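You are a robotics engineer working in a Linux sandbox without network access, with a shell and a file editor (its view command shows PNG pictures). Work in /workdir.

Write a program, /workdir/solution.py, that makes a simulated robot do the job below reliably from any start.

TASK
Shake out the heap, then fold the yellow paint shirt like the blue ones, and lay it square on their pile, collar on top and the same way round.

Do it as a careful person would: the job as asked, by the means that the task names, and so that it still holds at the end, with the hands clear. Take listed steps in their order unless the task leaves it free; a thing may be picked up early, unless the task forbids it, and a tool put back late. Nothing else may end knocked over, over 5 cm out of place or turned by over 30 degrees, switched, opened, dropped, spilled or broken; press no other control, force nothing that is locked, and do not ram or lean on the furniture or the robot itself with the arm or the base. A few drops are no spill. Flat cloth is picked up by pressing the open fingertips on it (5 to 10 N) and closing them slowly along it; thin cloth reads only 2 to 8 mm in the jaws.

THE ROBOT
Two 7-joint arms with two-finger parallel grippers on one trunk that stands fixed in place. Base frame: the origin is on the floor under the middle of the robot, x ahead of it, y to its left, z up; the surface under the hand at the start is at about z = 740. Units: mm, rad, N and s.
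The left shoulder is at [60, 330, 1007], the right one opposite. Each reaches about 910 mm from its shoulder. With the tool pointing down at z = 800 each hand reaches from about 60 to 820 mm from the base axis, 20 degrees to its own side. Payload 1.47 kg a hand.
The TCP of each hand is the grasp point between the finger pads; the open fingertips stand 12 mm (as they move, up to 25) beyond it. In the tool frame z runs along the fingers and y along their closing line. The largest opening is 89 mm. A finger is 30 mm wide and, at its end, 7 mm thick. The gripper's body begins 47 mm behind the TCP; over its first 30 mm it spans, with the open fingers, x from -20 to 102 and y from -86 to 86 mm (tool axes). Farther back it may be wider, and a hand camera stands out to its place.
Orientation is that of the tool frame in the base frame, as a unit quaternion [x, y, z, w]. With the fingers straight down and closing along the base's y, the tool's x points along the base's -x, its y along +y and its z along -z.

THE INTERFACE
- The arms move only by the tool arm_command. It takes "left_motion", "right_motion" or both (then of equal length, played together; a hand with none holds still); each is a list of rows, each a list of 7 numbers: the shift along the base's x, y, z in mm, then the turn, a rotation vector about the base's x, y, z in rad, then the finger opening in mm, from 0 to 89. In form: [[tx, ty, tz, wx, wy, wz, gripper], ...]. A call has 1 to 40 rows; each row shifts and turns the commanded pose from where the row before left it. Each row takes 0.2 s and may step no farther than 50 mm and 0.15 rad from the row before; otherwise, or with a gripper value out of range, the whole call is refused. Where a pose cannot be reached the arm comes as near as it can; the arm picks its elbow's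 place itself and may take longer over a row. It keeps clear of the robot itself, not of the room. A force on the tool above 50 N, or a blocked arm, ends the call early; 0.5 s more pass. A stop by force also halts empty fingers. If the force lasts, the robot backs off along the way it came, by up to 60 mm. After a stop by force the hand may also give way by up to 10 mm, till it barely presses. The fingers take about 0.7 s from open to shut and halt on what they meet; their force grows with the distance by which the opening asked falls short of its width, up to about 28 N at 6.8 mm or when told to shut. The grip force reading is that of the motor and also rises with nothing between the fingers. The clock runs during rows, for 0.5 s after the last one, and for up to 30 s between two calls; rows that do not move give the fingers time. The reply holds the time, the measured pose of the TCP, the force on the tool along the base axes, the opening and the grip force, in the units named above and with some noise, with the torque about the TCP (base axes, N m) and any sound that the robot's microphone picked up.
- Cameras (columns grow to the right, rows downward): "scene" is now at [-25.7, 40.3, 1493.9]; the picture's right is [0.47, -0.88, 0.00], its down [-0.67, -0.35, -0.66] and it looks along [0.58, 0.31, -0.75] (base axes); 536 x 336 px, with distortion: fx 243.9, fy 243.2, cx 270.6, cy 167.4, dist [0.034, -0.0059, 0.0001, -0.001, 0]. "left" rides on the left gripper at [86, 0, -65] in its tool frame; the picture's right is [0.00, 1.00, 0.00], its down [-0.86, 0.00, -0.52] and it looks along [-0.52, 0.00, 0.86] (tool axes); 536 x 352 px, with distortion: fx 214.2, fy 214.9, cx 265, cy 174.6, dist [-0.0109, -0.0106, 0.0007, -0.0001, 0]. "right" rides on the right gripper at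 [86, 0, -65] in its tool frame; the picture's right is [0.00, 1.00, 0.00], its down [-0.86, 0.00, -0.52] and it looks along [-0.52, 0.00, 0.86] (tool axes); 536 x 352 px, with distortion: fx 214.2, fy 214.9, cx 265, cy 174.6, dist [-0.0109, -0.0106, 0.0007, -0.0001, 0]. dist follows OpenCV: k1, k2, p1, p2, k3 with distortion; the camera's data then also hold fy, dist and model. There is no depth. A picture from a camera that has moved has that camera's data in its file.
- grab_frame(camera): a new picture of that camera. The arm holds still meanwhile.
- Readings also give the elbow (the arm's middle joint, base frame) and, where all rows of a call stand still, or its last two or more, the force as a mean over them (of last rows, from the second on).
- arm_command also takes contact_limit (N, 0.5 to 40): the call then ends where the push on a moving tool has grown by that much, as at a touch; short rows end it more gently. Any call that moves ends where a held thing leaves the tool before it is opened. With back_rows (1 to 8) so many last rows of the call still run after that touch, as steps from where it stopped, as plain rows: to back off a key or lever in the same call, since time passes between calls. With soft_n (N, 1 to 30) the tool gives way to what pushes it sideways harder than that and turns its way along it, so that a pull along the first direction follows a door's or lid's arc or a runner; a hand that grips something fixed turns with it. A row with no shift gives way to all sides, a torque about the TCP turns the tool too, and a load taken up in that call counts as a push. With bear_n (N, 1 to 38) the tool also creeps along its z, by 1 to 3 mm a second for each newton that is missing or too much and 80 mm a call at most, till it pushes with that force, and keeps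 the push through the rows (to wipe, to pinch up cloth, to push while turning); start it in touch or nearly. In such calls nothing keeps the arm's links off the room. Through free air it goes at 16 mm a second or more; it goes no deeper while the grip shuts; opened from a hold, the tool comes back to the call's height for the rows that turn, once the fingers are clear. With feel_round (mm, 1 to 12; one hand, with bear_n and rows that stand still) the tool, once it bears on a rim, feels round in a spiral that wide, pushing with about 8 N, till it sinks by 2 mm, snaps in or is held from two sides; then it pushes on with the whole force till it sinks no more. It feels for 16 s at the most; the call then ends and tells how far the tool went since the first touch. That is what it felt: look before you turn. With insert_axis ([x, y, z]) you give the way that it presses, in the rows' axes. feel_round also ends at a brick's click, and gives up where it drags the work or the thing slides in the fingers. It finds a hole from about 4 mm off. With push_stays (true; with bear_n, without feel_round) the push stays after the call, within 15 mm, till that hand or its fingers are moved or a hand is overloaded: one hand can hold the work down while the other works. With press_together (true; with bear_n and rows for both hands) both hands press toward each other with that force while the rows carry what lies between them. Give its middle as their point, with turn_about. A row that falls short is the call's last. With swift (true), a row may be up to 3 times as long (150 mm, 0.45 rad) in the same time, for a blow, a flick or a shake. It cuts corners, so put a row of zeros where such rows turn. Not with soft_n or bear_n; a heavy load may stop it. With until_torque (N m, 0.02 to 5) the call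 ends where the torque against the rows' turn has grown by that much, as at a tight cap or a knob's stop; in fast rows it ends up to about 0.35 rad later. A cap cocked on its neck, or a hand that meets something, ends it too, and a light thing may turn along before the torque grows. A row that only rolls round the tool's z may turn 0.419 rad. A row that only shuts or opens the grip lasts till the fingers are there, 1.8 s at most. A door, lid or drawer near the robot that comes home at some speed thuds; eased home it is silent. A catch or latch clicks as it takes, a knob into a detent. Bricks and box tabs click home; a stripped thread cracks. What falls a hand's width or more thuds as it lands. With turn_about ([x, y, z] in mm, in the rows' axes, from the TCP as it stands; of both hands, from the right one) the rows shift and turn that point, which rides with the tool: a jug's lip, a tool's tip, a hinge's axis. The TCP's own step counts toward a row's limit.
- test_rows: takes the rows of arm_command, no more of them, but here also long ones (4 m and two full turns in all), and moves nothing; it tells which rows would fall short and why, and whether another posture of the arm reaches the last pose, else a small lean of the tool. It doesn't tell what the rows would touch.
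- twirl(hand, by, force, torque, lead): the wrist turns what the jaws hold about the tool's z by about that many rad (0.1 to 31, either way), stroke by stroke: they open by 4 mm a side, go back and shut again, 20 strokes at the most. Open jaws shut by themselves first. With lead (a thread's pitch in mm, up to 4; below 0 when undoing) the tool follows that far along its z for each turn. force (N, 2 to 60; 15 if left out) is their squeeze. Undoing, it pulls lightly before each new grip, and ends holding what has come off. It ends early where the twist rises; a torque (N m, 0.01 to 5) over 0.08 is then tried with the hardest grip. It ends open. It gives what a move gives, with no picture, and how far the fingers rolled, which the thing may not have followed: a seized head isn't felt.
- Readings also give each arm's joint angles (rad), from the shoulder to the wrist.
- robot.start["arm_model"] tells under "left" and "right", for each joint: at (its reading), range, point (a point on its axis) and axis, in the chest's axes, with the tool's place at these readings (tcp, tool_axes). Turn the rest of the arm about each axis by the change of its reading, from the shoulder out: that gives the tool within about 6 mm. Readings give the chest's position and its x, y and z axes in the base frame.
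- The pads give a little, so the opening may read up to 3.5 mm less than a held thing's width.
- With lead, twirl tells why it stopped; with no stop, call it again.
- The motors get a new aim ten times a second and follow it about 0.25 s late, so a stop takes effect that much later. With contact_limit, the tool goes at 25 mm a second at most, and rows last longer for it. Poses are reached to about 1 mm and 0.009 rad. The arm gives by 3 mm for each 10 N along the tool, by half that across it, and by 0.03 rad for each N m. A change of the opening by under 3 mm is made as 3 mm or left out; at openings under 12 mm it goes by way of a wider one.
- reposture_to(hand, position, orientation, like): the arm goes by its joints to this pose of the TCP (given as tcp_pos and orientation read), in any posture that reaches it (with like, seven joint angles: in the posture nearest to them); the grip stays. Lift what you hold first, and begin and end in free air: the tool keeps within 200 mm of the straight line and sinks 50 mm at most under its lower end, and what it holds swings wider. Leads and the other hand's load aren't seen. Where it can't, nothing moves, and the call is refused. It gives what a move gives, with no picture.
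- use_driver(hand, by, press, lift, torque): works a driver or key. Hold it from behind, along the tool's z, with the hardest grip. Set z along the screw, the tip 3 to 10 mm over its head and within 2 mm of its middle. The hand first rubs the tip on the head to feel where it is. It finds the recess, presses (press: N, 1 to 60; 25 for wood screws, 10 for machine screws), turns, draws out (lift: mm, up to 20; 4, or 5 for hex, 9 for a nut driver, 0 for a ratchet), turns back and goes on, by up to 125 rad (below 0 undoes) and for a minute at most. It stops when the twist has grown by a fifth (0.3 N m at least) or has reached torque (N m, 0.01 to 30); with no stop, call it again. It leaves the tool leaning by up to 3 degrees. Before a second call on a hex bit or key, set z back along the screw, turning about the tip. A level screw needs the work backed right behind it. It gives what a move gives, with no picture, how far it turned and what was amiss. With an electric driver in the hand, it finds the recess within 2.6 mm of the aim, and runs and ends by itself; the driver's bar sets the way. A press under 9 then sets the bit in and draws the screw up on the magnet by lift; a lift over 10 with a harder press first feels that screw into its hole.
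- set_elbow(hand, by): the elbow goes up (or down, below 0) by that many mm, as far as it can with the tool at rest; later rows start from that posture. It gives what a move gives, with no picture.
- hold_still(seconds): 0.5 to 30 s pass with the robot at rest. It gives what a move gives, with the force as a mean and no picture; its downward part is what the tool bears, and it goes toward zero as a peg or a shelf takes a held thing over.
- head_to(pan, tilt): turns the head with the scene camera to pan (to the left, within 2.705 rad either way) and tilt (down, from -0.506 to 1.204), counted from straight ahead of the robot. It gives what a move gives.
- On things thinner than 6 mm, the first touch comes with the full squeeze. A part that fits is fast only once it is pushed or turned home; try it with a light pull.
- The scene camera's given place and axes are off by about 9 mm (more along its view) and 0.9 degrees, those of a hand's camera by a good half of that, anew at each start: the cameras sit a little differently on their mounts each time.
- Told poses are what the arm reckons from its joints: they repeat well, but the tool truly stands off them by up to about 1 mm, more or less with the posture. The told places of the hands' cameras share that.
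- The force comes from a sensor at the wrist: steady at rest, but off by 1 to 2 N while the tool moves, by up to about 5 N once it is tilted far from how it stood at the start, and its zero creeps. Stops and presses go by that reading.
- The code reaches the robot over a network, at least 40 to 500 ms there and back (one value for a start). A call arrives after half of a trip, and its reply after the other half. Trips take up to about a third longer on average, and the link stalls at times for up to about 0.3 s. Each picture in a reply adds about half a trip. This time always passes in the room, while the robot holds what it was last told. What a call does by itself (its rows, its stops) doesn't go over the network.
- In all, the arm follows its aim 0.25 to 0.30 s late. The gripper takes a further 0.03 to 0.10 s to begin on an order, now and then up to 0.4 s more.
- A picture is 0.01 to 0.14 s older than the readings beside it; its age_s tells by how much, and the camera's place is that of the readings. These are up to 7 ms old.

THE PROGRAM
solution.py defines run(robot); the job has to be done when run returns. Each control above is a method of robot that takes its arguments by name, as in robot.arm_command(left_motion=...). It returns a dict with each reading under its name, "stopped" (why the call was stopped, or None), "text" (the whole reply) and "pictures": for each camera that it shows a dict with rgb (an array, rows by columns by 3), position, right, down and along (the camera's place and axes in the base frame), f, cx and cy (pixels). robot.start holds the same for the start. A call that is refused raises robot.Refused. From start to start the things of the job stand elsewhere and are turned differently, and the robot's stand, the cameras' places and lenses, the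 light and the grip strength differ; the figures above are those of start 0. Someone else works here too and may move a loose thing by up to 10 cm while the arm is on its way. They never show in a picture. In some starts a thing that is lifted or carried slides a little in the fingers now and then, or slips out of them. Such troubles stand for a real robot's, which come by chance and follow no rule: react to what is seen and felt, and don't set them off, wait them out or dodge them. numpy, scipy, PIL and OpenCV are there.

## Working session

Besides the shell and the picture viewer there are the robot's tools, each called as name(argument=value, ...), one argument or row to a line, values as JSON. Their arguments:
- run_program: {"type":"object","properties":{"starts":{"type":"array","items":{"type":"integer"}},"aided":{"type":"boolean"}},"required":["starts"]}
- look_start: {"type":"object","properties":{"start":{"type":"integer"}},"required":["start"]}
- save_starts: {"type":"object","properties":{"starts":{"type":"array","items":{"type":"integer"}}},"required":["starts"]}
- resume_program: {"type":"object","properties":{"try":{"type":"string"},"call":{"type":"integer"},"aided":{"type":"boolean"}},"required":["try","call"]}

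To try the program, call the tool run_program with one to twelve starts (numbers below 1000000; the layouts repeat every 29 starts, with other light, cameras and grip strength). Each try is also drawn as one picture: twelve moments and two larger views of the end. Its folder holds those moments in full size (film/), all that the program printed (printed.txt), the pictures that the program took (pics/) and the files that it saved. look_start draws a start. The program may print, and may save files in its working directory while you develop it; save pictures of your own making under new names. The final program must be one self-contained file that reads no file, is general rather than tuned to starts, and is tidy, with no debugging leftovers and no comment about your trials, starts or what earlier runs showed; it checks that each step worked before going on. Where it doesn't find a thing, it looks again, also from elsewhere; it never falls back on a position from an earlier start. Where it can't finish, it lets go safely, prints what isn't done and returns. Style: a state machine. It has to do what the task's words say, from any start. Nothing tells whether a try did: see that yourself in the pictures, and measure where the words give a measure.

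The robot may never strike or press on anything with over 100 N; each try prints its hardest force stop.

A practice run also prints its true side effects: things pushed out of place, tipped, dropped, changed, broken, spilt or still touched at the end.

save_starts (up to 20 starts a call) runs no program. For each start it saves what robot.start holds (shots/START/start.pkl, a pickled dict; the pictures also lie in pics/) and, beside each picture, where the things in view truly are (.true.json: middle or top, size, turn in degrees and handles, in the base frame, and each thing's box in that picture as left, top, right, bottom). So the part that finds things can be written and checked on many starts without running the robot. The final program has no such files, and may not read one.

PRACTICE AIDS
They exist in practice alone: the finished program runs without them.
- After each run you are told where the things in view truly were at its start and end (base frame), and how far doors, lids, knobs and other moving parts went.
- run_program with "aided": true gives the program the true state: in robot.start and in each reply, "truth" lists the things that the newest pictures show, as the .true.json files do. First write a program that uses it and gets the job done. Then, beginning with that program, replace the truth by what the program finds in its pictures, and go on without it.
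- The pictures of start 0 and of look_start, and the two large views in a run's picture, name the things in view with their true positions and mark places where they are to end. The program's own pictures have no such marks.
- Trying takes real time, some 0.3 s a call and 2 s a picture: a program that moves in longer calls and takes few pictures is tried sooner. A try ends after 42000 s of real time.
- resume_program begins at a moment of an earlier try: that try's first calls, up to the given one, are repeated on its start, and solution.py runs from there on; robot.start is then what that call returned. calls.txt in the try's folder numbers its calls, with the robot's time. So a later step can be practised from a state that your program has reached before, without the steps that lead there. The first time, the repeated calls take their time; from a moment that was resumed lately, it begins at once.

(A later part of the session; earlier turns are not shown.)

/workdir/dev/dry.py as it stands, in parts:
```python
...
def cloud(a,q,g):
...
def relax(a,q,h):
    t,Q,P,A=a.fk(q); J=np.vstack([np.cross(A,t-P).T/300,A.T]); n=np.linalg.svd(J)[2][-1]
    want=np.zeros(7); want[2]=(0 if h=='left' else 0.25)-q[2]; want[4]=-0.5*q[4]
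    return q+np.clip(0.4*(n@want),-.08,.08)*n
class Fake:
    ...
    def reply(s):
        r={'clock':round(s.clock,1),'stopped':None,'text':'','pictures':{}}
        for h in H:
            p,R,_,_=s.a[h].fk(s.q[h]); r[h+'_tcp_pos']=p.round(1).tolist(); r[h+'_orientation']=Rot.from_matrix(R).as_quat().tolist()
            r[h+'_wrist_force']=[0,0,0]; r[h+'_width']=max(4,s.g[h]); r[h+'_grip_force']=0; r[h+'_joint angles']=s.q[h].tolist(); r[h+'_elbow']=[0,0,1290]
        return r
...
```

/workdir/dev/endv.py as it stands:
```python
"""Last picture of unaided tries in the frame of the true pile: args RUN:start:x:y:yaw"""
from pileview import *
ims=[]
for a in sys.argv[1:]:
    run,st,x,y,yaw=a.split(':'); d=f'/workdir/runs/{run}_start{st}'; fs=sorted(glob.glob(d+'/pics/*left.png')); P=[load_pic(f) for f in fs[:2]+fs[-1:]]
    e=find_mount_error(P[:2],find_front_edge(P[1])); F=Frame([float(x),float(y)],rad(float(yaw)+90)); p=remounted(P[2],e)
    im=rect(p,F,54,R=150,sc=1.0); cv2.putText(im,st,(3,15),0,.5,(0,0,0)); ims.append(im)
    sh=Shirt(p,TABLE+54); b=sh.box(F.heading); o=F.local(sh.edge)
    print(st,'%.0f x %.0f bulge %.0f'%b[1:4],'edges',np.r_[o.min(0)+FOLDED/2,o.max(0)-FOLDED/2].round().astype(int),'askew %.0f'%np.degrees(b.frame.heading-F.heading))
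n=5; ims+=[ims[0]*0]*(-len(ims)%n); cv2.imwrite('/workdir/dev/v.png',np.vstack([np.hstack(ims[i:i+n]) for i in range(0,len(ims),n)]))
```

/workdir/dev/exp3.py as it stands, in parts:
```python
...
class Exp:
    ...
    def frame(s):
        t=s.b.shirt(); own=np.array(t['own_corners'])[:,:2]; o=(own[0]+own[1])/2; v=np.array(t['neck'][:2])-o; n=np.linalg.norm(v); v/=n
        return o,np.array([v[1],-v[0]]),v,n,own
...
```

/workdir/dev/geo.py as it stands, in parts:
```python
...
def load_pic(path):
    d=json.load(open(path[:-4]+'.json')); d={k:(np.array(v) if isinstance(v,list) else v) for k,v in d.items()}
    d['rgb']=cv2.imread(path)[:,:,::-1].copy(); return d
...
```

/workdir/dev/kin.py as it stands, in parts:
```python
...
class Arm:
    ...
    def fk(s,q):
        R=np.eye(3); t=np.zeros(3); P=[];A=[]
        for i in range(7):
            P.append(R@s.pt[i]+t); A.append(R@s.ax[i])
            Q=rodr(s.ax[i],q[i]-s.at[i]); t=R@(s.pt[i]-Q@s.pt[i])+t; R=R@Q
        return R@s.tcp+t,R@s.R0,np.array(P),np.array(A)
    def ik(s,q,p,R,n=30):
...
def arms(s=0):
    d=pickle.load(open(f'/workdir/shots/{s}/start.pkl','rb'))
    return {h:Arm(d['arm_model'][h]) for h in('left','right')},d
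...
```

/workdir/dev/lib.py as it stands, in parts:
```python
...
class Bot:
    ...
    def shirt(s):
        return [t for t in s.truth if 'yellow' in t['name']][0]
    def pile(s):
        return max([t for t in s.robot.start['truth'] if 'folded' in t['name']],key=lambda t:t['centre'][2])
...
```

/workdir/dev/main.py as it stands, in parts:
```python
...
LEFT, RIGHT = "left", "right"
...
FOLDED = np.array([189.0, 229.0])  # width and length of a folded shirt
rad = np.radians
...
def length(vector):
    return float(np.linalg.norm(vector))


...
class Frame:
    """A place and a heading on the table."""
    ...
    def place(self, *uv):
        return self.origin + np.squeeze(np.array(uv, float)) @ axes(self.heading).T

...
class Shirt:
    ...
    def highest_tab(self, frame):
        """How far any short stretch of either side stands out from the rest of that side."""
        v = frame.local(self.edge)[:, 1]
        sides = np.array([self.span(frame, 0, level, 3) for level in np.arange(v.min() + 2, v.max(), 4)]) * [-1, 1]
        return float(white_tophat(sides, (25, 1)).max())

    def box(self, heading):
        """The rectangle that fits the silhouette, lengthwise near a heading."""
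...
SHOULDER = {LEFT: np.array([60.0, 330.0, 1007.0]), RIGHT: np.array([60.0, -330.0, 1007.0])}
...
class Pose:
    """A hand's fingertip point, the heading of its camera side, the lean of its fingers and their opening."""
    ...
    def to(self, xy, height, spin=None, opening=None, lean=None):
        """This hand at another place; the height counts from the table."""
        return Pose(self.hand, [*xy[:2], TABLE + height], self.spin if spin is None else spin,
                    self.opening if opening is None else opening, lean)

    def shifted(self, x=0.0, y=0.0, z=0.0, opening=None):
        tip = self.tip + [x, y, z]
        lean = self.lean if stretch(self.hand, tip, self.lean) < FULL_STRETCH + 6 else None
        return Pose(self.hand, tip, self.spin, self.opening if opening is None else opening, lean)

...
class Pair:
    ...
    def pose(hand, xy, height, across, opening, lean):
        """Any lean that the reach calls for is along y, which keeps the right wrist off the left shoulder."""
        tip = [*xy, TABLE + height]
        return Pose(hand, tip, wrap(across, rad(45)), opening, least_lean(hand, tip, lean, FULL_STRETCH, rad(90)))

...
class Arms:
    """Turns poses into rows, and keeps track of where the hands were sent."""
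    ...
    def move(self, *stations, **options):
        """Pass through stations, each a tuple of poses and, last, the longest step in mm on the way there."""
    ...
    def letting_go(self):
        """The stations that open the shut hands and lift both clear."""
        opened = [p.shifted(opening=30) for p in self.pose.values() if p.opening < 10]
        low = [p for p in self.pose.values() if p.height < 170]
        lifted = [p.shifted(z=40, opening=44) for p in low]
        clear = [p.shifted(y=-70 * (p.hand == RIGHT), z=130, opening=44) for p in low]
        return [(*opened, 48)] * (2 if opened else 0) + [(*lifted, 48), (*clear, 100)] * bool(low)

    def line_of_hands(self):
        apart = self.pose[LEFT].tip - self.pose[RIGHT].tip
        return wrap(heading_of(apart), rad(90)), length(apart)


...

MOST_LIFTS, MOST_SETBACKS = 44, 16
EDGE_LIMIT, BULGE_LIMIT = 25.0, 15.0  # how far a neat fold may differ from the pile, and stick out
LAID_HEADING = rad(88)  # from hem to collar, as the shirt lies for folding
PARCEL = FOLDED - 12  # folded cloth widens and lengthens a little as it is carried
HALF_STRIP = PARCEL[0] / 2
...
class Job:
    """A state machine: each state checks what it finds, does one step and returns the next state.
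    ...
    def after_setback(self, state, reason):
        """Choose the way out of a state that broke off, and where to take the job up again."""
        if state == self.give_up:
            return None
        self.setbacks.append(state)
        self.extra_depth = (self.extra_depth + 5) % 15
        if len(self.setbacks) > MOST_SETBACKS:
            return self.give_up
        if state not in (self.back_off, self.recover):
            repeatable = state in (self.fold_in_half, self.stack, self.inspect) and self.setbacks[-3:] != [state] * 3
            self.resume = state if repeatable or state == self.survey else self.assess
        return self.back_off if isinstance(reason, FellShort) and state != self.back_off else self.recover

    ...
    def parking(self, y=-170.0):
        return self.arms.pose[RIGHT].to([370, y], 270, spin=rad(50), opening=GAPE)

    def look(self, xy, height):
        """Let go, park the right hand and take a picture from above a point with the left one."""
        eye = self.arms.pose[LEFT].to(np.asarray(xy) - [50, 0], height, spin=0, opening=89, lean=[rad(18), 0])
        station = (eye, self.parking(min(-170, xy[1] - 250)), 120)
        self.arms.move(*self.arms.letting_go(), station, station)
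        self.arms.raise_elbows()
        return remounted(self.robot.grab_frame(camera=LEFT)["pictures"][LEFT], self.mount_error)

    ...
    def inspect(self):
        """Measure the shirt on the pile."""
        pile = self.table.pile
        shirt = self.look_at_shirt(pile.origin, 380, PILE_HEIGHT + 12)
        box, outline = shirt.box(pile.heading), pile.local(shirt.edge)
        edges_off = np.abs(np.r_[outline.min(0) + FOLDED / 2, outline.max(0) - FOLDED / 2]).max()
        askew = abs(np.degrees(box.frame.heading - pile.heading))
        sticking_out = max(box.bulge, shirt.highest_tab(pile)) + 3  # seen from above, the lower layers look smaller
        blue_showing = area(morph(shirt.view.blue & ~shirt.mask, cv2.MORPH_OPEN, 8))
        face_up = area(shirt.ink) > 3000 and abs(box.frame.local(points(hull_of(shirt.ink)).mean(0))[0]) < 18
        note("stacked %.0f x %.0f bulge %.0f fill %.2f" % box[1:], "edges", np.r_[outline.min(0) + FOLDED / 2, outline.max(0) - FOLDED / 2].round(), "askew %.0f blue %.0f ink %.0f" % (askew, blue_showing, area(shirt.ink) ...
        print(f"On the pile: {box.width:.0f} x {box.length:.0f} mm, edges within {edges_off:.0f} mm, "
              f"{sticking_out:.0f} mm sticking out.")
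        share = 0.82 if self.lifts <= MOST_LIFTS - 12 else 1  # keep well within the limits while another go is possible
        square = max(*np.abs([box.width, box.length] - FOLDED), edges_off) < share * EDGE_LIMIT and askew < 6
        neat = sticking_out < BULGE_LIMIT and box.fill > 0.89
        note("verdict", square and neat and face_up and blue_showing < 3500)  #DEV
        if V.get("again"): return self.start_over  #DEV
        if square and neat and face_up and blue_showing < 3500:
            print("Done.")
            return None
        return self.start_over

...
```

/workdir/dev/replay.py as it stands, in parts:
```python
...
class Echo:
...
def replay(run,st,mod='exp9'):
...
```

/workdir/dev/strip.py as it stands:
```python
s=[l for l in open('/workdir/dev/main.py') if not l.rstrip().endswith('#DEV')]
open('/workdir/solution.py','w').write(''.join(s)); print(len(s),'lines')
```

View /workdir/dev/v.png

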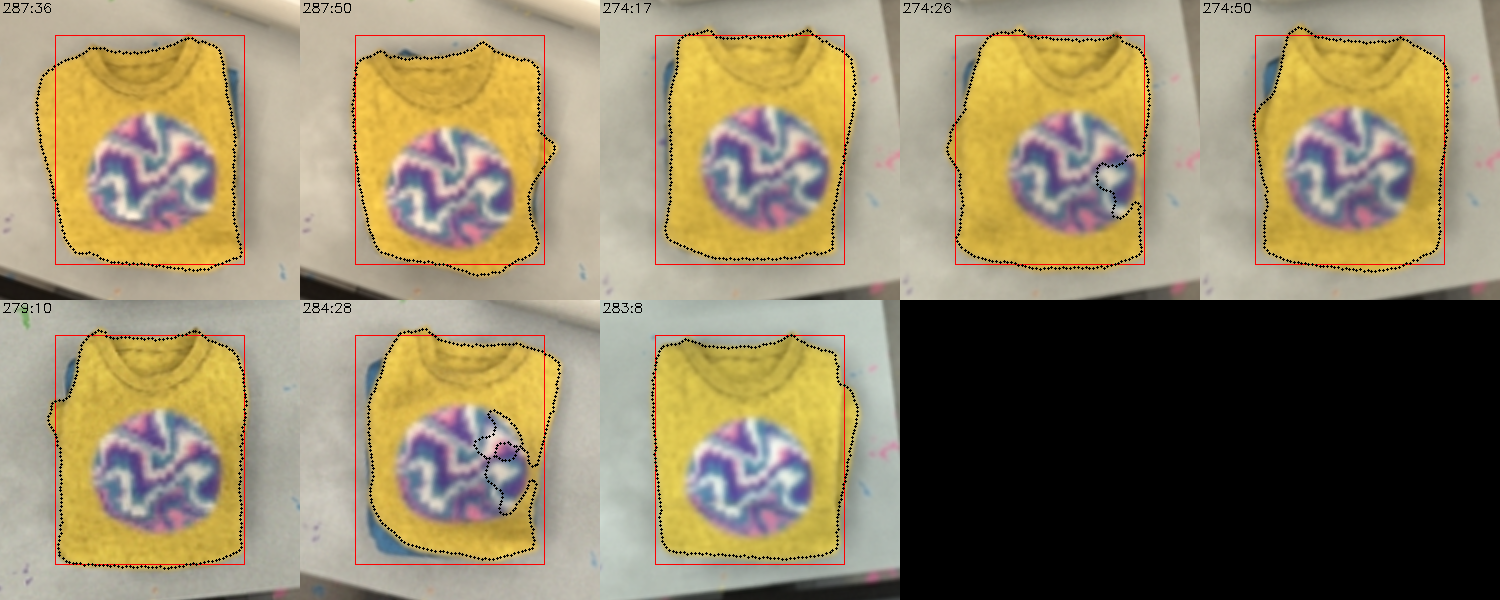

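```bash
cd /workdir/dev && cat > blk.py <<'E'
"""States at the end of fold_in_half, taken from replays; then the gap between the arms in the following look."""
import sys,glob,pickle,importlib,numpy as np,replay
from geo import load_pic
from multiprocessing import Pool
def work(a):
    run,st,mod=a; S=importlib.import_module(mod); out=[]
    pics=[load_pic(f) for f in sorted(glob.glob(f'/workdir/runs/{run}_start{st}/pics/*left.png'))]
    E=replay.Echo(st,pics); J=S.Job(E); S.print=lambda *a:None; S.note=lambda *a,**k:None
    fold=J.fold_in_half; cmd=E.arm_command; rows=[]
    def c2(**k): rows.append(k); return cmd(**k)
    E.arm_command=c2
    def f2():
        n=len(rows); r=fold()
        if r==J.stack:
            out.append(dict(st=st,k=E.k,pose={h:(p.tip,p.spin,p.opening,p.lean) for h,p in J.arms.pose.items()},frame=(J.frame.origin,J.frame.heading),rows=list(rows),pile=(J.table.pile.origin,J.table.pile.heading),front=J.table.front,basket=J.table.basket_side))
            if st in(263,284,240,287) and len(out)>=1 or st==283 and len(out)>=2: raise replay.End
        return r
    f2.__name__='fold_in_half'; J.fold_in_half=f2
    try: J.run()
    except replay.End: pass
    return out
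if __name__=='__main__':
    jobs=[('020',s,'exp13') for s in(263,284,283,261,262,271,274,279,286,288)]+[('019',s,'exp12') for s in(240,237,239,241,247,248,249,252,253,256,258)]
    with Pool(2) as p: R=sum(p.map(work,jobs,1),[])
    pickle.dump(R,open('blk.pkl','wb'))
    for c in R: print(c['st'],c['k'],'L',c['pose']['left'][0].round(),'R',c['pose']['right'][0].round(),np.degrees(c['pose']['right'][3]).round(),'heading %.0f'%np.degrees(c['frame'][1]))
E
time python blk.py
```

```text
263 7 L [436. 368. 773.] R [312. 373. 773.] [25.  3.] heading 88
284 6 L [446. 441. 773.] R [317. 445. 773.] [25. 23.] heading 88
283 6 L [446. 368. 773.] R [314. 372. 773.] [25.  3.] heading 88
283 15 L [432. 368. 773.] R [316. 372. 773.] [25.  3.] heading 88
261 8 L [449. 379. 773.] R [326. 385. 773.] [25.  7.] heading 87
262 8 L [436. 417. 773.] R [318. 417. 773.] [25. 14.] heading 90
262 32 L [431. 414. 773.] R [315. 421. 773.] [25. 15.] heading 87
271 6 L [427. 377. 773.] R [311. 383. 773.] [25.  7.] heading 87
274 6 L [433. 373. 773.] R [314. 379. 773.] [25.  5.] heading 87
274 15 L [428. 373. 773.] R [312. 381. 773.] [25.  6.] heading 86
274 24 L [428. 372. 773.] R [312. 381. 773.] [25.  6.] heading 86
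274 48 L [429. 375. 773.] R [313. 379. 773.] [25.  5.] heading 88
279 8 L [438. 400. 773.] R [317. 403. 773.] [25. 11.] heading 88
279 18 L [439. 398. 773.] R [318. 405. 773.] [25. 12.] heading 87
279 27 L [447. 399. 773.] R [318. 405. 773.] [25. 11.] heading 88
279 35 L [436. 401. 773.] R [320. 403. 773.] [25. 12.] heading 89
279 59 L [437. 401. 773.] R [316. 406. 773.] [25. 11.] heading 88
286 7 L [434. 370. 773.] R [316. 370. 773.] [25.  4.] heading 90
288 6 L [439. 413. 773.] R [323. 419. 773.] [25. 15.] heading 87
288 42 L [440. 413. 773.] R [325. 419. 773.] [25. 15.] heading 87
240 6 L [438. 398. 773.] R [308. 404. 773.] [25. 11.] heading 88
237 10 L [430. 366. 773.] R [312. 374. 773.] [25.  4.] heading 86
239 8 L [421. 421. 773.] R [305. 427. 773.] [25. 17.] heading 87
241 6 L [530. 368. 773.] R [411. 372. 773.] [25. 11.] heading 88
241 31 L [525. 368. 773.] R [409. 372. 773.] [25.  9.] heading 88
247 6 L [433. 375. 773.] R [318. 382. 773.] [25.  7.] heading 87
248 8 L [474. 367. 773.] R [358. 373. 773.] [25.  7.] heading 87
248 26 L [485. 369. 773.] R [360. 371. 773.] [25.  6.] heading 89
249 6 L [430. 437. 773.] R [310. 439. 773.] [25. 19.] heading 89
249 31 L [427. 435. 773.] R [311. 441. 773.] [25. 21.] heading 87
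252 8 L [436. 366. 773.] R [320. 374. 773.] [25.  4.] heading 86
253 9 L [468. 367. 773.] R [352. 373. 773.] [25.  7.] heading 87
256 10 L [430. 368. 773.] R [314. 372. 773.] [25.  3.] heading 88
258 7 L [434. 444. 773.] R [313. 449. 773.] [25. 23.] heading 87
real	2m29.935s
user	4m51.103s
sys	0m2.827s
```

```bash
cd /workdir/dev && cat > blk2.py <<'E'
import sys,pickle,numpy as np, dry, main as S
from dry import Fake,cloud,H,relax
from scipy.spatial.transform import Rotation as Rot
R=pickle.load(open('blk.pkl','rb')); rad=np.radians
class F(Fake):
    def arm_command(s,left_motion=None,right_motion=None,**kw):
        M={h:m for h,m in zip(H,(left_motion,right_motion)) if m is not None}; T={h:list(s.a[h].fk(s.q[h])[:2]) for h in M}
        for i in range(len(list(M.values())[0])):
            for h in M:
                row=M[h][i]; T[h][0]=T[h][0]+row[:3]; T[h][1]=Rot.from_rotvec(row[3:6]).as_matrix()@T[h][1]
                s.q[h],e,w=s.a[h].ik(relax(s.a[h],s.q[h],h),*T[h]); s.g[h]=row[6]; s.err=max(s.err,e)
            if s.log is not None:
                a,b=[cloud(s.a[h],s.q[h],s.g[h]) for h in H]
                PL=s.a['left'].fk(s.q['left'])[2]; up=np.array([(*(PL[1]+(PL[3]-PL[1])*t),55) for t in np.linspace(0,1,5)]); a=np.vstack([a,up])
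                D=np.linalg.norm(a[:,None,:3]-b[None,:,:3],axis=2)-a[:,None,3]-b[None,:,3]
                ij=np.unravel_index(D[26:].argmin(),D[26:].shape); s.log.append((D[:26].min(),D[26:].min(),ij[0]+26,ij[1]))
        return s.reply()
    def set_elbow(s,**k): return s.reply()
def now(self):
    opened = [p.shifted(opening=30) for p in self.pose.values() if p.opening < 10]
    low = [p for p in self.pose.values() if p.height < 170]
    lifted = [p.shifted(z=40, opening=44) for p in low]
    clear = [p.shifted(y=-70 * (p.hand == S.RIGHT), z=130, opening=44) for p in low]
    return [(*opened, 48)] * (2 if opened else 0) + [(*lifted, 48), (*clear, 100)] * bool(low)
def make(zl,zr,y,zr2):
    def f(self):
        opened = [p.shifted(opening=30) for p in self.pose.values() if p.opening < 10]
        low = [p for p in self.pose.values() if p.height < 170]
        lifted = [p.shifted(z=zr if p.hand==S.RIGHT else zl, opening=44) for p in low]
        clear = [p.shifted(y=y * (p.hand == S.RIGHT), z=zr2 if p.hand==S.RIGHT else 130, opening=44) for p in low]
        return [(*opened, 48)] * (2 if opened else 0) + [(*lifted, 48), (*clear, 100)] * bool(low)
    return f
def trial(c,fn):
    r=F(c['st']%29,[None]); r.log=None; r.err=0
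    J=S.Job(r); A=J.arms; goal={h:S.Pose(h,*c['pose'][h]) for h in H}
    fr=S.Frame(*c['frame']); A.move((A.pose['left'].to(fr.place(0,0),400,spin=0),J.parking(),48))
    A.move((goal['left'].shifted(y=-120,z=130),goal['right'].shifted(y=-120,z=130),40),(*goal.values(),30)); A.pose=dict(goal)
    S.Arms.letting_go=fn; r.log=[]; r.err=0; xy=fr.place(40,20)
    eye=A.pose['left'].to(xy-[50,0],420,spin=0,opening=89,lean=[rad(18),0]); stn=(eye,J.parking(min(-170,xy[1]-250)),120)
    A.move(*A.letting_go(),stn,stn); return np.array(r.log),r.err
if __name__=='__main__':
    for c in R:
        L,e=trial(c,now); print(c['st'],c['k'],'BLOCKED' if (c['st'],c['k']) in((263,7),(284,6),(283,15),(240,6)) else '       ','hand',L[:9,0].round().astype(int),'arm',L[:9,1].round().astype(int),L[L[:,1].argmin(),2:].astype(int),round(e))
E
time python blk2.py
```

```text
263 7 BLOCKED hand [ 22  22  22  34  58  38  70 129 189] arm [ 23  23  17  13  19  65 126 176 229] [46 28] 0
284 6 BLOCKED hand [ 36  36  36  60  87  76 119 181 250] arm [ 34  35  23  26  31 112 181 248 307] [45 28] 0
283 6         hand [ 30  30  30  41  63  44  72 128 190] arm [ 23  23  17  10  17  66 126 179 230] [46 28] 0
283 15 BLOCKED hand [ 14  14  14  28  53  34  70 129 190] arm [ 28  28  23  19  26  66 126 176 230] [46 28] 0
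261 8         hand [ 21  21  21  37  62  44  78 137 200] arm [ 33  33  28  21  29  73 135 190 242] [46 28] 0
262 8         hand [ 21  21  21  42  71  59 101 163 230] arm [ 30  30  23  21  27  90 158 224 280] [46 28] 0
262 32         hand [ 19  18  19  41  69  53  98 161 230] arm [ 30  30  22  21  27  88 155 219 277] [46 28] 0
271 6         hand [ 15  15  15  32  58  37  77 137 199] arm [ 24  24  18  17  26  74 135 186 240] [46 28] 0
274 6         hand [ 17  17  17  32  57  37  73 133 195] arm [ 25  25  20  16  23  69 130 181 235] [46 28] 0
274 15         hand [ 15  15  15  31  58  36  75 134 195] arm [ 24  24  18  18  27  73 133 183 236] [46 28] 0
274 24         hand [ 14  14  14  31  58  34  74 133 194] arm [ 25  25  19  18  26  71 132 181 235] [46 28] 0
274 48         hand [ 14  14  15  30  56  37  75 134 196] arm [ 25  25  19  17  25  71 132 183 237] [46 28] 0
279 8         hand [ 21  21  21  40  68  52  91 151 217] arm [ 28  28  22  19  27  84 149 209 263] [46 28] 0
279 18         hand [ 22  22  22  42  70  51  90 151 217] arm [ 29  29  22  21  29  85 149 208 262] [46 28] 0
279 27         hand [ 29  29  29  46  71  54  90 150 217] arm [ 27  27  21  15  22  81 146 208 263] [46 28] 0
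279 35         hand [ 17  17  17  38  66  52  92 153 218] arm [ 31  31  24  23  31  86 151 211 265] [46 28] 0
279 59         hand [ 21  21  21  40  67  51  91 152 218] arm [ 28  28  21  18  25  82 147 208 264] [46 28] 0
286 7         hand [ 16  16  16  31  56  41  74 131 193] arm [ 26  26  20  18  27  73 133 183 234] [46 28] 0
288 6         hand [ 19  19  19  41  70  55  99 161 228] arm [ 35  35  28  26  32  90 156 221 277] [46 28] 0
288 42         hand [ 19  19  19  41  70  55  99 160 228] arm [ 36  36  29  26  33  90 156 221 277] [46 28] 0
240 6 BLOCKED hand [ 30  30  30  47  72  54  90 150 217] arm [ 20  20  12  10  17  81 146 207 261] [46 28] 0
237 10         hand [ 16  16  16  31  56  33  70 129 189] arm [ 24  24  18  16  24  69 128 176 229] [46 28] 0
239 8         hand [ 20  20  20  44  71  57 103 167 237] arm [ 24  24  15  18  23  93 160 226 285] [45 28] 0
241 6         hand [ 19  19  19  39  67  58  87 136 190] arm [ 67  67  51  44  45  92 151 206 249] [31 28] 0
241 31         hand [ 17  17  17  35  63  54  85 134 190] arm [ 64  65  48  39  40  85 145 202 246] [31 28] 0
247 6         hand [ 15  15  15  31  58  37  76 135 197] arm [ 28  28  23  21  29  74 134 185 239] [46 28] 0
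248 8         hand [ 15  15  15  32  59  43  75 130 189] arm [ 57  57  49  42  38  77 136 187 235] [31 28] 0
248 26         hand [ 23  23  23  37  62  50  78 131 189] arm [ 55  55  45  37  36  75 136 190 237] [30 28] 0
249 6         hand [ 26  26  26  50  78  68 113 177 248] arm [ 28  28  18  20  24 101 171 242 301] [45 28] 0
249 31         hand [ 23  23  24  49  74  65 113 177 248] arm [ 31  31  20  23  29 103 172 240 300] [45 28] 0
252 8         hand [ 14  14  14  29  55  33  70 129 189] arm [ 30  30  24  21  29  69 128 176 229] [46 28] 0
253 9         hand [ 15  15  15  32  58  41  74 129 189] arm [ 52  52  46  39  38  77 135 186 234] [31 28] 0
256 10         hand [ 14  14  14  28  54  35  71 130 190] arm [ 26  26  20  17  25  68 128 177 230] [46 28] 0
258 7         hand [ 29  29  29  55  79  72 119 183 254] arm [ 33  33  22  24  29 109 178 249 309] [45 28] 0
real	0m10.987s
user	0m10.975s
sys	0m0.172s
```

```bash
cd /workdir/runs && grep -n "" 020_start284/calls.txt | sed -n 44,66p | cut -d: -f2 | tr '\n' ';'; echo; ls 020_start284/film | tr '\n' ' '; echo; grep -h -B3 -A3 "near the other" 0{06,07,08,09,10,11,17,18}_start*/detail.txt 2>/dev/null | cut -c1-190 | head -60
```

```text
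44 132.4 s arm_command;45 135.2 s arm_command;46 141.0 s arm_command;47 145.3 s arm_command;48 145.6 s grab_frame;49 149.0 s arm_command;50 152.0 s arm_command;51 154.7 s arm_command;52 156.5 s arm_command;53 158.4 s arm_command;54 159.5 s arm_command;55 160.6 s arm_command;56 163.2 s arm_command;57 163.6 s grab_frame;58 165.8 s arm_command;59 167.0 s set_elbow;60 167.4 s grab_frame;61 169.6 s arm_command;62 176.4 s arm_command;63 180.5 s arm_command;64 184.2 s arm_command;65 188.5 s arm_command;66 192.2 s arm_command;
00_0s.png 01_28s.png 02_74s.png 03_101s.png 04_132s.png 05_188s.png 06_241s.png 07_347s.png 08_430s.png 09_540s.png 10_753s.png 11_836s.png 
```

```bash
cd /workdir/dev && cat > blk3.py <<'E'
import numpy as np, blk2, main as S
from blk2 import *
def cmd(s,left_motion=None,right_motion=None,**kw):
    M={h:m for h,m in zip(H,(left_motion,right_motion)) if m is not None}; T={h:list(s.a[h].fk(s.q[h])[:2]) for h in M}
    for i in range(len(list(M.values())[0])):
        for h in M:
            row=M[h][i]; T[h][0]=T[h][0]+row[:3]; T[h][1]=Rot.from_rotvec(row[3:6]).as_matrix()@T[h][1]
            s.q[h],e,w=s.a[h].ik(relax(s.a[h],s.q[h],h),*T[h]); s.g[h]=row[6]; s.err=max(s.err,e)
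        if s.log is not None:
            a,b=[cloud(s.a[h],s.q[h],s.g[h]) for h in H]
            PL=s.a['left'].fk(s.q['left'])[2]; up=np.array([(*(PL[1]+(PL[3]-PL[1])*t),55) for t in np.linspace(0,1,5)]); a=np.vstack([a,up])
            D=np.linalg.norm(a[:,None,:3]-b[None,:,:3],axis=2)-a[:,None,3]-b[None,:,3]
            s.log.append((D[:29].min(),D[29:44].min(),D[44:].min()))
    return s.reply()
blk2.F.arm_command=cmd
def make(xl,xr,y,zr,xlift=0):
    def f(self):
        opened = [p.shifted(opening=30) for p in self.pose.values() if p.opening < 10]
        low = [p for p in self.pose.values() if p.height < 170]
        lifted = [p.shifted(x=xlift,z=40, opening=44) for p in low]
        clear = [p.shifted(xr,y,zr,44) if p.hand==S.RIGHT else p.shifted(xl,0,130,44) for p in low]
        return [(*opened, 48)] * (2 if opened else 0) + [(*lifted, 48), (*clear, 100)] * bool(low)
    return f
C=[c for c in R if (c['st'],c['k']) in((263,7),(284,6),(283,15),(240,6),(283,6),(258,7))]
for name,fn in (('now',now),('x40',make(40,40,-70,130)),('x40 low',make(50,40,-90,90)),('x50 low',make(65,50,-70,90))):
    print(name)
    for c in C:
        L,e=trial(c,fn); L=L[1:7].round().astype(int); print('  ',c['st'],c['k'],'hand',L[:,0],'fore',L[:,1],'upper',L[:,2],round(e))
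E
python blk3.py; cat variants.py; python - <<'E'
import cv2,glob,numpy as np
for st in (0,1,3):
    a,b=[sorted(glob.glob(f'/workdir/runs/{r}_start{st}/pics/*left.png'))[:4] for r in ('007','008')]
    print(st,[round(float(np.abs(cv2.imread(x).astype(int)-cv2.imread(y)).mean()),2) for x,y in zip(a,b)], [open(f'/workdir/runs/{r}_start{st}/calls.txt').read().split('\n')[:12:3] for r in ('007','008')])
E
```

```text
now
   263 7 hand [22 22 34 58 38 70] fore [ 71  68  47  36  65 126] upper [ 23  17  13  19 122 219] 0
   284 6 hand [ 36  36  60  87  76 119] fore [ 82  82  82  71 112 181] upper [ 35  23  26  31 129 208] 0
   283 6 hand [30 30 41 63 44 72] fore [ 79  71  51  35  66 126] upper [ 23  17  10  17 120 221] 0
   283 15 hand [14 14 28 53 34 70] fore [ 63  63  43  33  66 126] upper [ 28  23  19  26 126 222] 0
   240 6 hand [30 30 47 72 54 90] fore [ 79  75  59  45  81 146] upper [ 20  12  10  17 121 211] 0
   258 7 hand [ 29  29  55  79  72 119] fore [ 75  75  77  69 109 178] upper [ 33  22  24  29 127 204] 0
x40
   263 7 hand [22 22 34 58 38 70] fore [ 71  68  45  30  66 126] upper [ 23  17  22  39 135 239] 0
   284 6 hand [ 36  36  60  87  76 119] fore [ 82  82  80  68 115 182] upper [ 35  23  34  51 144 228] 0
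   283 6 hand [30 30 41 63 44 72] fore [ 79  71  48  28  66 127] upper [ 23  17  19  34 131 237] 0
   283 15 hand [14 14 28 53 34 70] fore [ 63  63  40  29  67 127] upper [ 28  23  28  46 139 241] 0
   240 6 hand [30 30 47 72 54 90] fore [ 79  75  56  40  82 147] upper [ 20  12  19  37 134 230] 0
   258 7 hand [ 29  29  55  79  72 119] fore [ 75  75  76  66 112 180] upper [ 33  22  34  50 142 225] 0
x40 low
   263 7 hand [ 22  22  43  82  64 115] fore [ 71  68  65  73 111 167] upper [ 23  17  29  48 165 277] 0
   284 6 hand [ 36  36  72 104  98 138] fore [ 82  82 101 110 145 202] upper [ 35  23  44  67 152 233] 0
   283 6 hand [ 30  30  50  87  69 115] fore [ 79  71  68  71 111 170] upper [ 23  17  27  46 163 277] 0
   283 15 hand [ 14  14  37  75  62 115] fore [ 63  63  61  72 109 166] upper [ 28  23  35  54 169 278] 0
   240 6 hand [ 30  30  57  94  76 110] fore [ 79  75  77  83 113 167] upper [ 20  12  28  48 140 236] 0
   258 7 hand [ 29  29  67  97  94 137] fore [ 75  75  97 109 142 200] upper [ 33  22  41  65 150 230] 0
x50 low
   263 7 hand [22 22 39 70 51 80] fore [ 71  68  63  62  84 136] upper [ 23  17  29  43 132 235] 0
   284 6 hand [ 36  36  66  96  88 127] fore [ 82  82  97  97 132 192] upper [ 35  23  44  59 144 232] 0
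   283 6 hand [30 30 47 76 57 82] fore [ 79  71  67  60  84 136] upper [ 23  17  26  40 130 233] 0
   283 15 hand [14 14 33 65 46 79] fore [ 63  63  59  63  85 136] upper [ 28  23  35  49 137 238] 0
   240 6 hand [30 30 53 85 66 99] fore [ 79  75  74  71 100 156] upper [ 20  12  27  42 132 235] 0
   258 7 hand [ 29  29  60  89  83 126] fore [ 75  75  93  96 129 189] upper [ 33  22  42  58 142 229] 0
def choose(s,V,robot):
    w=[(0,30),(35,5),(35,30),(0,5)]; k=s%4
    V.update(flips=7,ways=w[k:]+w[:k],limit=345)
0 [0.0, 2.0, 4.15, 13.64] [['1 2.9 s arm_command', '4 10.0 s arm_command', '7 20.3 s arm_command', '10 31.5 s arm_command'], ['1 2.7 s arm_command', '4 14.0 s arm_command', '7 24.4 s arm_command', '10 35.8 s arm_command']]
1 [0.0, 2.44, 5.03, 5.09] [['1 2.9 s arm_command', '4 10.5 s arm_command', '7 22.7 s arm_command', '10 36.0 s arm_command'], ['1 2.9 s arm_command', '4 14.9 s arm_command', '7 27.1 s arm_command', '10 35.7 s arm_command']]
3 [0.0, 3.97, 3.38, 7.6] [['1 2.8 s arm_command', '4 14.0 s arm_command', '7 23.9 s arm_command', '10 39.3 s arm_command'], ['1 2.6 s arm_command', '4 10.5 s arm_command', '7 22.0 s arm_command', '10 37.3 s arm_command']]
```

```bash
cd /workdir/dev && python - <<'E'
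s=open('main.py').read()
def rep(a,b):
    global s
    assert s.count(a)==1,a
    s=s.replace(a,b)
rep('''        clear = [p.shifted(y=-70 * (p.hand == RIGHT), z=130, opening=44) for p in low]
''','''        way = {LEFT: (0, 0, 130), RIGHT: (0, -70, 130)}
        if self.line_of_hands()[1] < 180 and length(self.pose[RIGHT].tip[:2] - SHOULDER[LEFT][:2]) < 330:
            way = {LEFT: (50, 0, 130), RIGHT: (40, -90, 90)}  # the right wrist stands in the crook of the left arm
        clear = [p.shifted(*way[p.hand], opening=44) for p in low]
''')
rep("self.setbacks[-3:] != [state] * 3","self.setbacks[-6:] != [state] * 6")
rep("MOST_LIFTS, MOST_SETBACKS = 44, 16","MOST_LIFTS, MOST_SETBACKS = 44, 20")
rep("EDGE_LIMIT, BULGE_LIMIT = 25.0, 15.0  # how far a neat fold may differ from the pile, and stick out\n",
    "EDGE_LIMIT, BULGE_LIMIT = 25.0, 15.0  # how far a neat fold may differ from the pile, and stick out\nSKEW_LIMIT = 10.0  # degrees\n")
rep("        sticking_out = max(box.bulge, shirt.highest_tab(pile)) + 3  # seen from above, the lower layers look smaller\n",
    "        sticking_out = max(box.bulge, shirt.highest_tab(pile))\n")
rep('''        share = 0.82 if self.lifts <= MOST_LIFTS - 12 else 1  # keep well within the limits while another go is possible
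        square = max(*np.abs([box.width, box.length] - FOLDED), edges_off) < share * EDGE_LIMIT and askew < 6
        neat = sticking_out < BULGE_LIMIT and box.fill > 0.89
''','''        margin = np.interp(self.lifts, [10, 28], [3, 0])  # keep well within the limits while there is time for more goes
        size_off = np.abs([box.width, box.length] - FOLDED).max()
        square = max(size_off, edges_off) < EDGE_LIMIT - 1.5 * margin and askew < SKEW_LIMIT - margin
        neat = sticking_out < BULGE_LIMIT - margin and box.fill > 0.89
''')
open('main.py','w').write(s)
E
cp main.py exp14.py; python strip.py; cp ../solution.py sol021.py; diff sol020.py sol021.py; awk 'length>125' sol021.py | wc -l
cat > acc.py <<'E'
"""The stripped program on the recorded pictures: verdicts of its inspections."""
import sys,glob,importlib,numpy as np,replay,traceback
from geo import load_pic
from multiprocessing import Pool
def work(a):
    run,st=a; S=importlib.import_module('sol021'); out=[]
    pics=[load_pic(f) for f in sorted(glob.glob(f'/workdir/runs/{run}_start{st}/pics/*left.png'))]
    if st==287: del pics[35]
    E=replay.Echo(st,pics); J=S.Job(E); S.print=lambda t:out.append(f'[{J.lifts}] '+t.replace('On the pile: ','').replace(' mm','').replace('edges within','e').replace('sticking out','out'))
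    try: J.run()
    except replay.End: out.append('(pictures end)')
    except Exception: out.append(traceback.format_exc())
    print(st,' '.join(out),flush=True)
if __name__=='__main__':
    with Pool(2) as p: p.map(work,[('020',s) for s in(274,287,279,288,262,261,271,286)]+[('019',258)],1)
E
time python acc.py
```

```text
1233 lines
679c679,682
<         clear = [p.shifted(y=-70 * (p.hand == RIGHT), z=130, opening=44) for p in low]
---
>         way = {LEFT: (0, 0, 130), RIGHT: (0, -70, 130)}
>         if self.line_of_hands()[1] < 180 and length(self.pose[RIGHT].tip[:2] - SHOULDER[LEFT][:2]) < 330:
>             way = {LEFT: (50, 0, 130), RIGHT: (40, -90, 90)}  # the right wrist stands in the crook of the left arm
>         clear = [p.shifted(*way[p.hand], opening=44) for p in low]
754c757
< MOST_LIFTS, MOST_SETBACKS = 44, 16
---
> MOST_LIFTS, MOST_SETBACKS = 44, 20
755a759
> SKEW_LIMIT = 10.0  # degrees
794c798
<             repeatable = state in (self.fold_in_half, self.stack, self.inspect) and self.setbacks[-3:] != [state] * 3
---
>             repeatable = state in (self.fold_in_half, self.stack, self.inspect) and self.setbacks[-6:] != [state] * 6
1171c1175
<         sticking_out = max(box.bulge, shirt.highest_tab(pile)) + 3  # seen from above, the lower layers look smaller
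---
>         sticking_out = max(box.bulge, shirt.highest_tab(pile))
1176,1178c1180,1183
<         share = 0.82 if self.lifts <= MOST_LIFTS - 12 else 1  # keep well within the limits while another go is possible
<         square = max(*np.abs([box.width, box.length] - FOLDED), edges_off) < share * EDGE_LIMIT and askew < 6
<         neat = sticking_out < BULGE_LIMIT and box.fill > 0.89
---
>         margin = np.interp(self.lifts, [10, 28], [3, 0])  # keep well within the limits while there is time for more goes
>         size_off = np.abs([box.width, box.length] - FOLDED).max()
>         square = max(size_off, edges_off) < EDGE_LIMIT - 1.5 * margin and askew < SKEW_LIMIT - margin
>         neat = sticking_out < BULGE_LIMIT - margin and box.fill > 0.89
0
274 [4] 188 x 237, e 20, 20 out. [9] 174 x 233, e 13, 11 out. [9] Done.
287 [31] 185 x 227, e 19, 11 out. [31] Done.
279 [6] 181 x 237, e 7, 13 out. [12] 205 x 239, e 20, 13 out. [17] The folded shirt is untidy: 153 x 457, 49 out. [23] 205 x 232, e 28, 14 out. [39] 192 x 228, e 13, 8 out. [39] Done.
288 [4] 183 x 202, e 23, 8 out. [36] 174 x 210, e 23, 4 out. [36] Done.
261 [6] 187 x 227, e 7, 6 out. [6] Done.
271 [4] 172 x 209, e 14, 11 out. [4] Done.
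262 [6] 187 x 237, e 11, 20 out. [26] 185 x 225, e 7, 6 out. [26] Done.
286 [5] 186 x 215, e 10, 7 out. [5] Done.
258 [5] 186 x 219, e 16, 15 out. (pictures end)
real	1m18.679s
user	2m32.200s
sys	0m1.390s
```

```bash
cd /workdir && echo 8 > dev/cap.txt && { cat dev/sol021.py; echo; echo 'MOST_LIFTS = int(open("/workdir/dev/cap.txt").read())'; } > solution.py && python -c "import solution; print(solution.MOST_LIFTS)"
```

```text
8
```

run_program(
  starts=[263,284,240],
)

```text
start 263: the program ran to its end; ended at 221 s after 71 calls; force stops 0; side effects: none; picture: runs/021_start263/film.png
truly, at the start (base frame, mm): yellow paint shirt middle [522.0, 361.0, 772.0], its own corners (two of the hem, then the upper outer ends) [[601.0, 366.0, 741.0], [529.0, 357.0, 741.0], [472.0, 459.0, 741.0], [577.0, 284.0, 741.0]], the middle of its top edge [438.0, 383.0, 745.0], 20% lying open; folded paint shirt middle [393.0, -2.0, 771.0], turned -88.0 degrees; folded paint shirt middle [403.0, 3.0, 750.0], turned -91.0 degrees; thin pin middle [336.0, 785.0, 774.0], turned 90.0 degrees; thick pin middle [375.0, 786.0, 774.0], turned 90.0 degrees; thick pin middle [414.0, 785.0, 774.0], turned 90.0 degrees; shirt basket middle [740.0, -55.0, 782.0], turned -180.0 degrees
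truly, at the end (base frame, mm): yellow paint shirt middle [399.0, 414.0, 749.0], its own corners (two of the hem, then the upper outer ends) [[501.0, 204.0, 742.0], [321.0, 216.0, 744.0], [397.0, 546.0, 751.0], [595.0, 442.0, 741.0]], the middle of its top edge [390.0, 584.0, 742.0], 63% lying open; folded paint shirt middle [393.0, -2.0, 771.0], turned -88.0 degrees; folded paint shirt middle [403.0, 3.0, 750.0], turned -91.0 degrees
Not done: the yellow shirt does not lie neatly folded and square on the pile.

start 284: the program ran to its end; ended at 217 s after 73 calls; force stops 0; side effects: none; picture: runs/021_start284/film.png
truly, at the start (base frame, mm): yellow paint shirt middle [528.0, 429.0, 772.0], its own corners (two of the hem, then the upper outer ends) [[449.0, 425.0, 741.0], [521.0, 433.0, 741.0], [577.0, 331.0, 741.0], [473.0, 506.0, 741.0]], the middle of its top edge [612.0, 407.0, 745.0], 20% lying open; folded paint shirt middle [419.0, 89.0, 771.0], turned -76.0 degrees; folded paint shirt middle [429.0, 101.0, 750.0], turned -79.0 degrees
truly, at the end (base frame, mm): yellow paint shirt middle [414.0, 88.0, 798.0], its own corners (two of the hem, then the upper outer ends) [[489.0, 161.0, 790.0], [499.0, 42.0, 783.0], [469.0, 99.0, 810.0], [423.0, 109.0, 794.0]], the middle of its top edge [526.0, 114.0, 783.0], 28% lying open; folded paint shirt middle [419.0, 89.0, 771.0], turned -76.0 degrees; folded paint shirt middle [429.0, 101.0, 750.0], turned -79.0 degrees
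On the pile: 184 x 222 mm, edges within 6 mm, 5 mm sticking out.
Done.

start 240: the program ran to its end; ended at 151 s after 55 calls; force stops 0; side effects: none; picture: runs/021_start240/film.png
truly, at the start (base frame, mm): yellow paint shirt middle [522.0, 411.0, 772.0], its own corners (two of the hem, then the upper outer ends) [[601.0, 415.0, 741.0], [529.0, 407.0, 741.0], [473.0, 509.0, 741.0], [577.0, 334.0, 741.0]], the middle of its top edge [438.0, 433.0, 745.0], 20% lying open; folded paint shirt middle [397.0, 61.0, 771.0], turned -85.0 degrees; folded paint shirt middle [409.0, 69.0, 750.0], turned -87.0 degrees; shirt basket middle [742.0, 0.0, 782.0], turned -179.0 degrees; thick pin middle [414.0, 835.0, 774.0], turned 90.0 degrees; thick pin middle [375.0, 836.0, 774.0], turned 90.0 degrees; thin pin middle [336.0, 835.0, 774.0], turned 90.0 degrees
truly, at the end (base frame, mm): yellow paint shirt middle [380.0, 67.0, 799.0], its own corners (two of the hem, then the upper outer ends) [[464.0, 117.0, 792.0], [433.0, 31.0, 784.0], [425.0, 70.0, 809.0], [414.0, 55.0, 805.0]], the middle of its top edge [491.0, 89.0, 783.0], 27% lying open; folded paint shirt middle [394.0, 62.0, 771.0], turned -85.0 degrees; folded paint shirt middle [406.0, 69.0, 750.0], turned -87.0 degrees
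On the pile: 179 x 224 mm, edges within 8 mm, 8 mm sticking out.
Done.
```

```bash
cd /workdir && cp dev/sol021.py solution.py && grep -c "open(" solution.py; python -c "import solution; print(solution.MOST_LIFTS)"; for d in runs/021_start*/; do echo $d $(stat -c %y $d | cut -c9-16) $(tail -1 $d/calls.txt); done; cd dev && python endv.py 021:284:419:89:-76 021:240:394:62:-85; python - <<'E'
import cv2,glob,numpy as np
for st in (263,284):
    a,b=[sorted(glob.glob(f'/workdir/runs/{r}_start{st}/pics/*left.png'))[:7] for r in ('020','021')]
    print(st,[round(float(np.abs(cv2.imread(x).astype(int)-cv2.imread(y)).mean()),1) for x,y in zip(a,b)])
E
```

```text
0
44
runs/021_start240/ 31 13:45 55 151.0 s grab_frame
runs/021_start263/ 31 14:06 71 220.9 s grab_frame
runs/021_start284/ 31 13:58 73 216.8 s grab_frame
284 184 x 222 bulge 4 edges [-1 10  1  5] askew -0
240 179 x 224 bulge 7 edges [-10  -8 -10  -9] askew -1
263 [0.0, 2.5, 5.4, 9.2, 5.4, 4.4, 6.2]
284 [0.0, 2.2, 5.6, 13.0, 21.6, 9.3, 36.7]
```

View /workdir/dev/v.png

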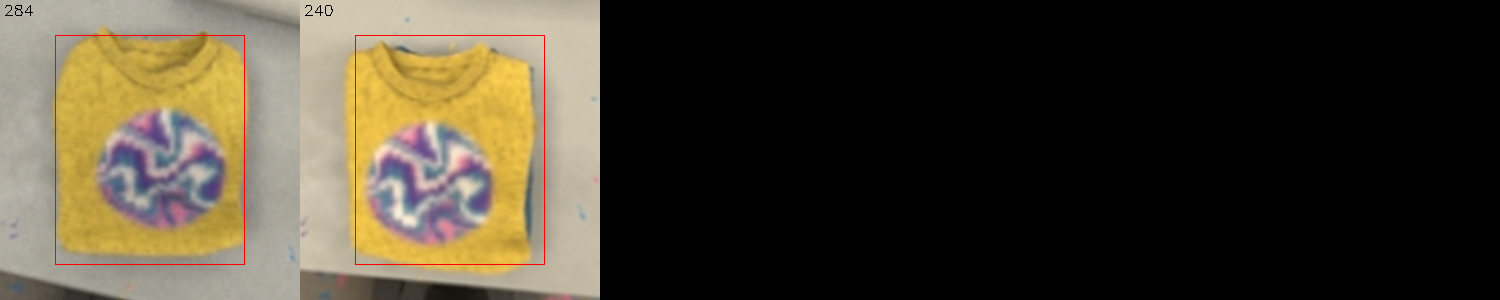

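```bash
cd /workdir && grep -h "real" runs/018_start174/detail.txt | tail -1; stat -c %y runs/018_start174 | cut -c6-16; grep -h "real" runs/015_start*/detail.txt | tail -1; echo 10900 > dev/cap.txt && { cat dev/sol021.py; cat <<'E'


import time
_begun, _limit, _look = time.time(), float(open("/workdir/dev/cap.txt").read()), Job.look


def _capped_look(self, xy, height):
    global MOST_LIFTS
    picture = _look(self, xy, height)
    if MOST_LIFTS and time.time() - _begun > _limit:
        print(f"Practice cut-off after {self.lifts} lifts.")
        MOST_LIFTS = 0
    return picture


Job.look = _capped_look
E
} > dev/capped.py && cd dev && python - <<'E'
import glob,replay,capped as S
from geo import load_pic
pics=[load_pic(f) for f in sorted(glob.glob('/workdir/runs/020_start271/pics/*left.png'))]
S.run(replay.Echo(271,pics))
S._limit=0; S.run(replay.Echo(271,pics))
E
cp capped.py ../solution.py
```

```text
[119] look real 9354 clock 348.2 rows 11 
12-30 16:35
[51] look real 2322 clock 270.2 rows 9 
On the pile: 172 x 209 mm, edges within 14 mm, 11 mm sticking out.
Done.
Practice cut-off after 0 lifts.
Not done: the yellow shirt does not lie neatly folded and square on the pile.
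```

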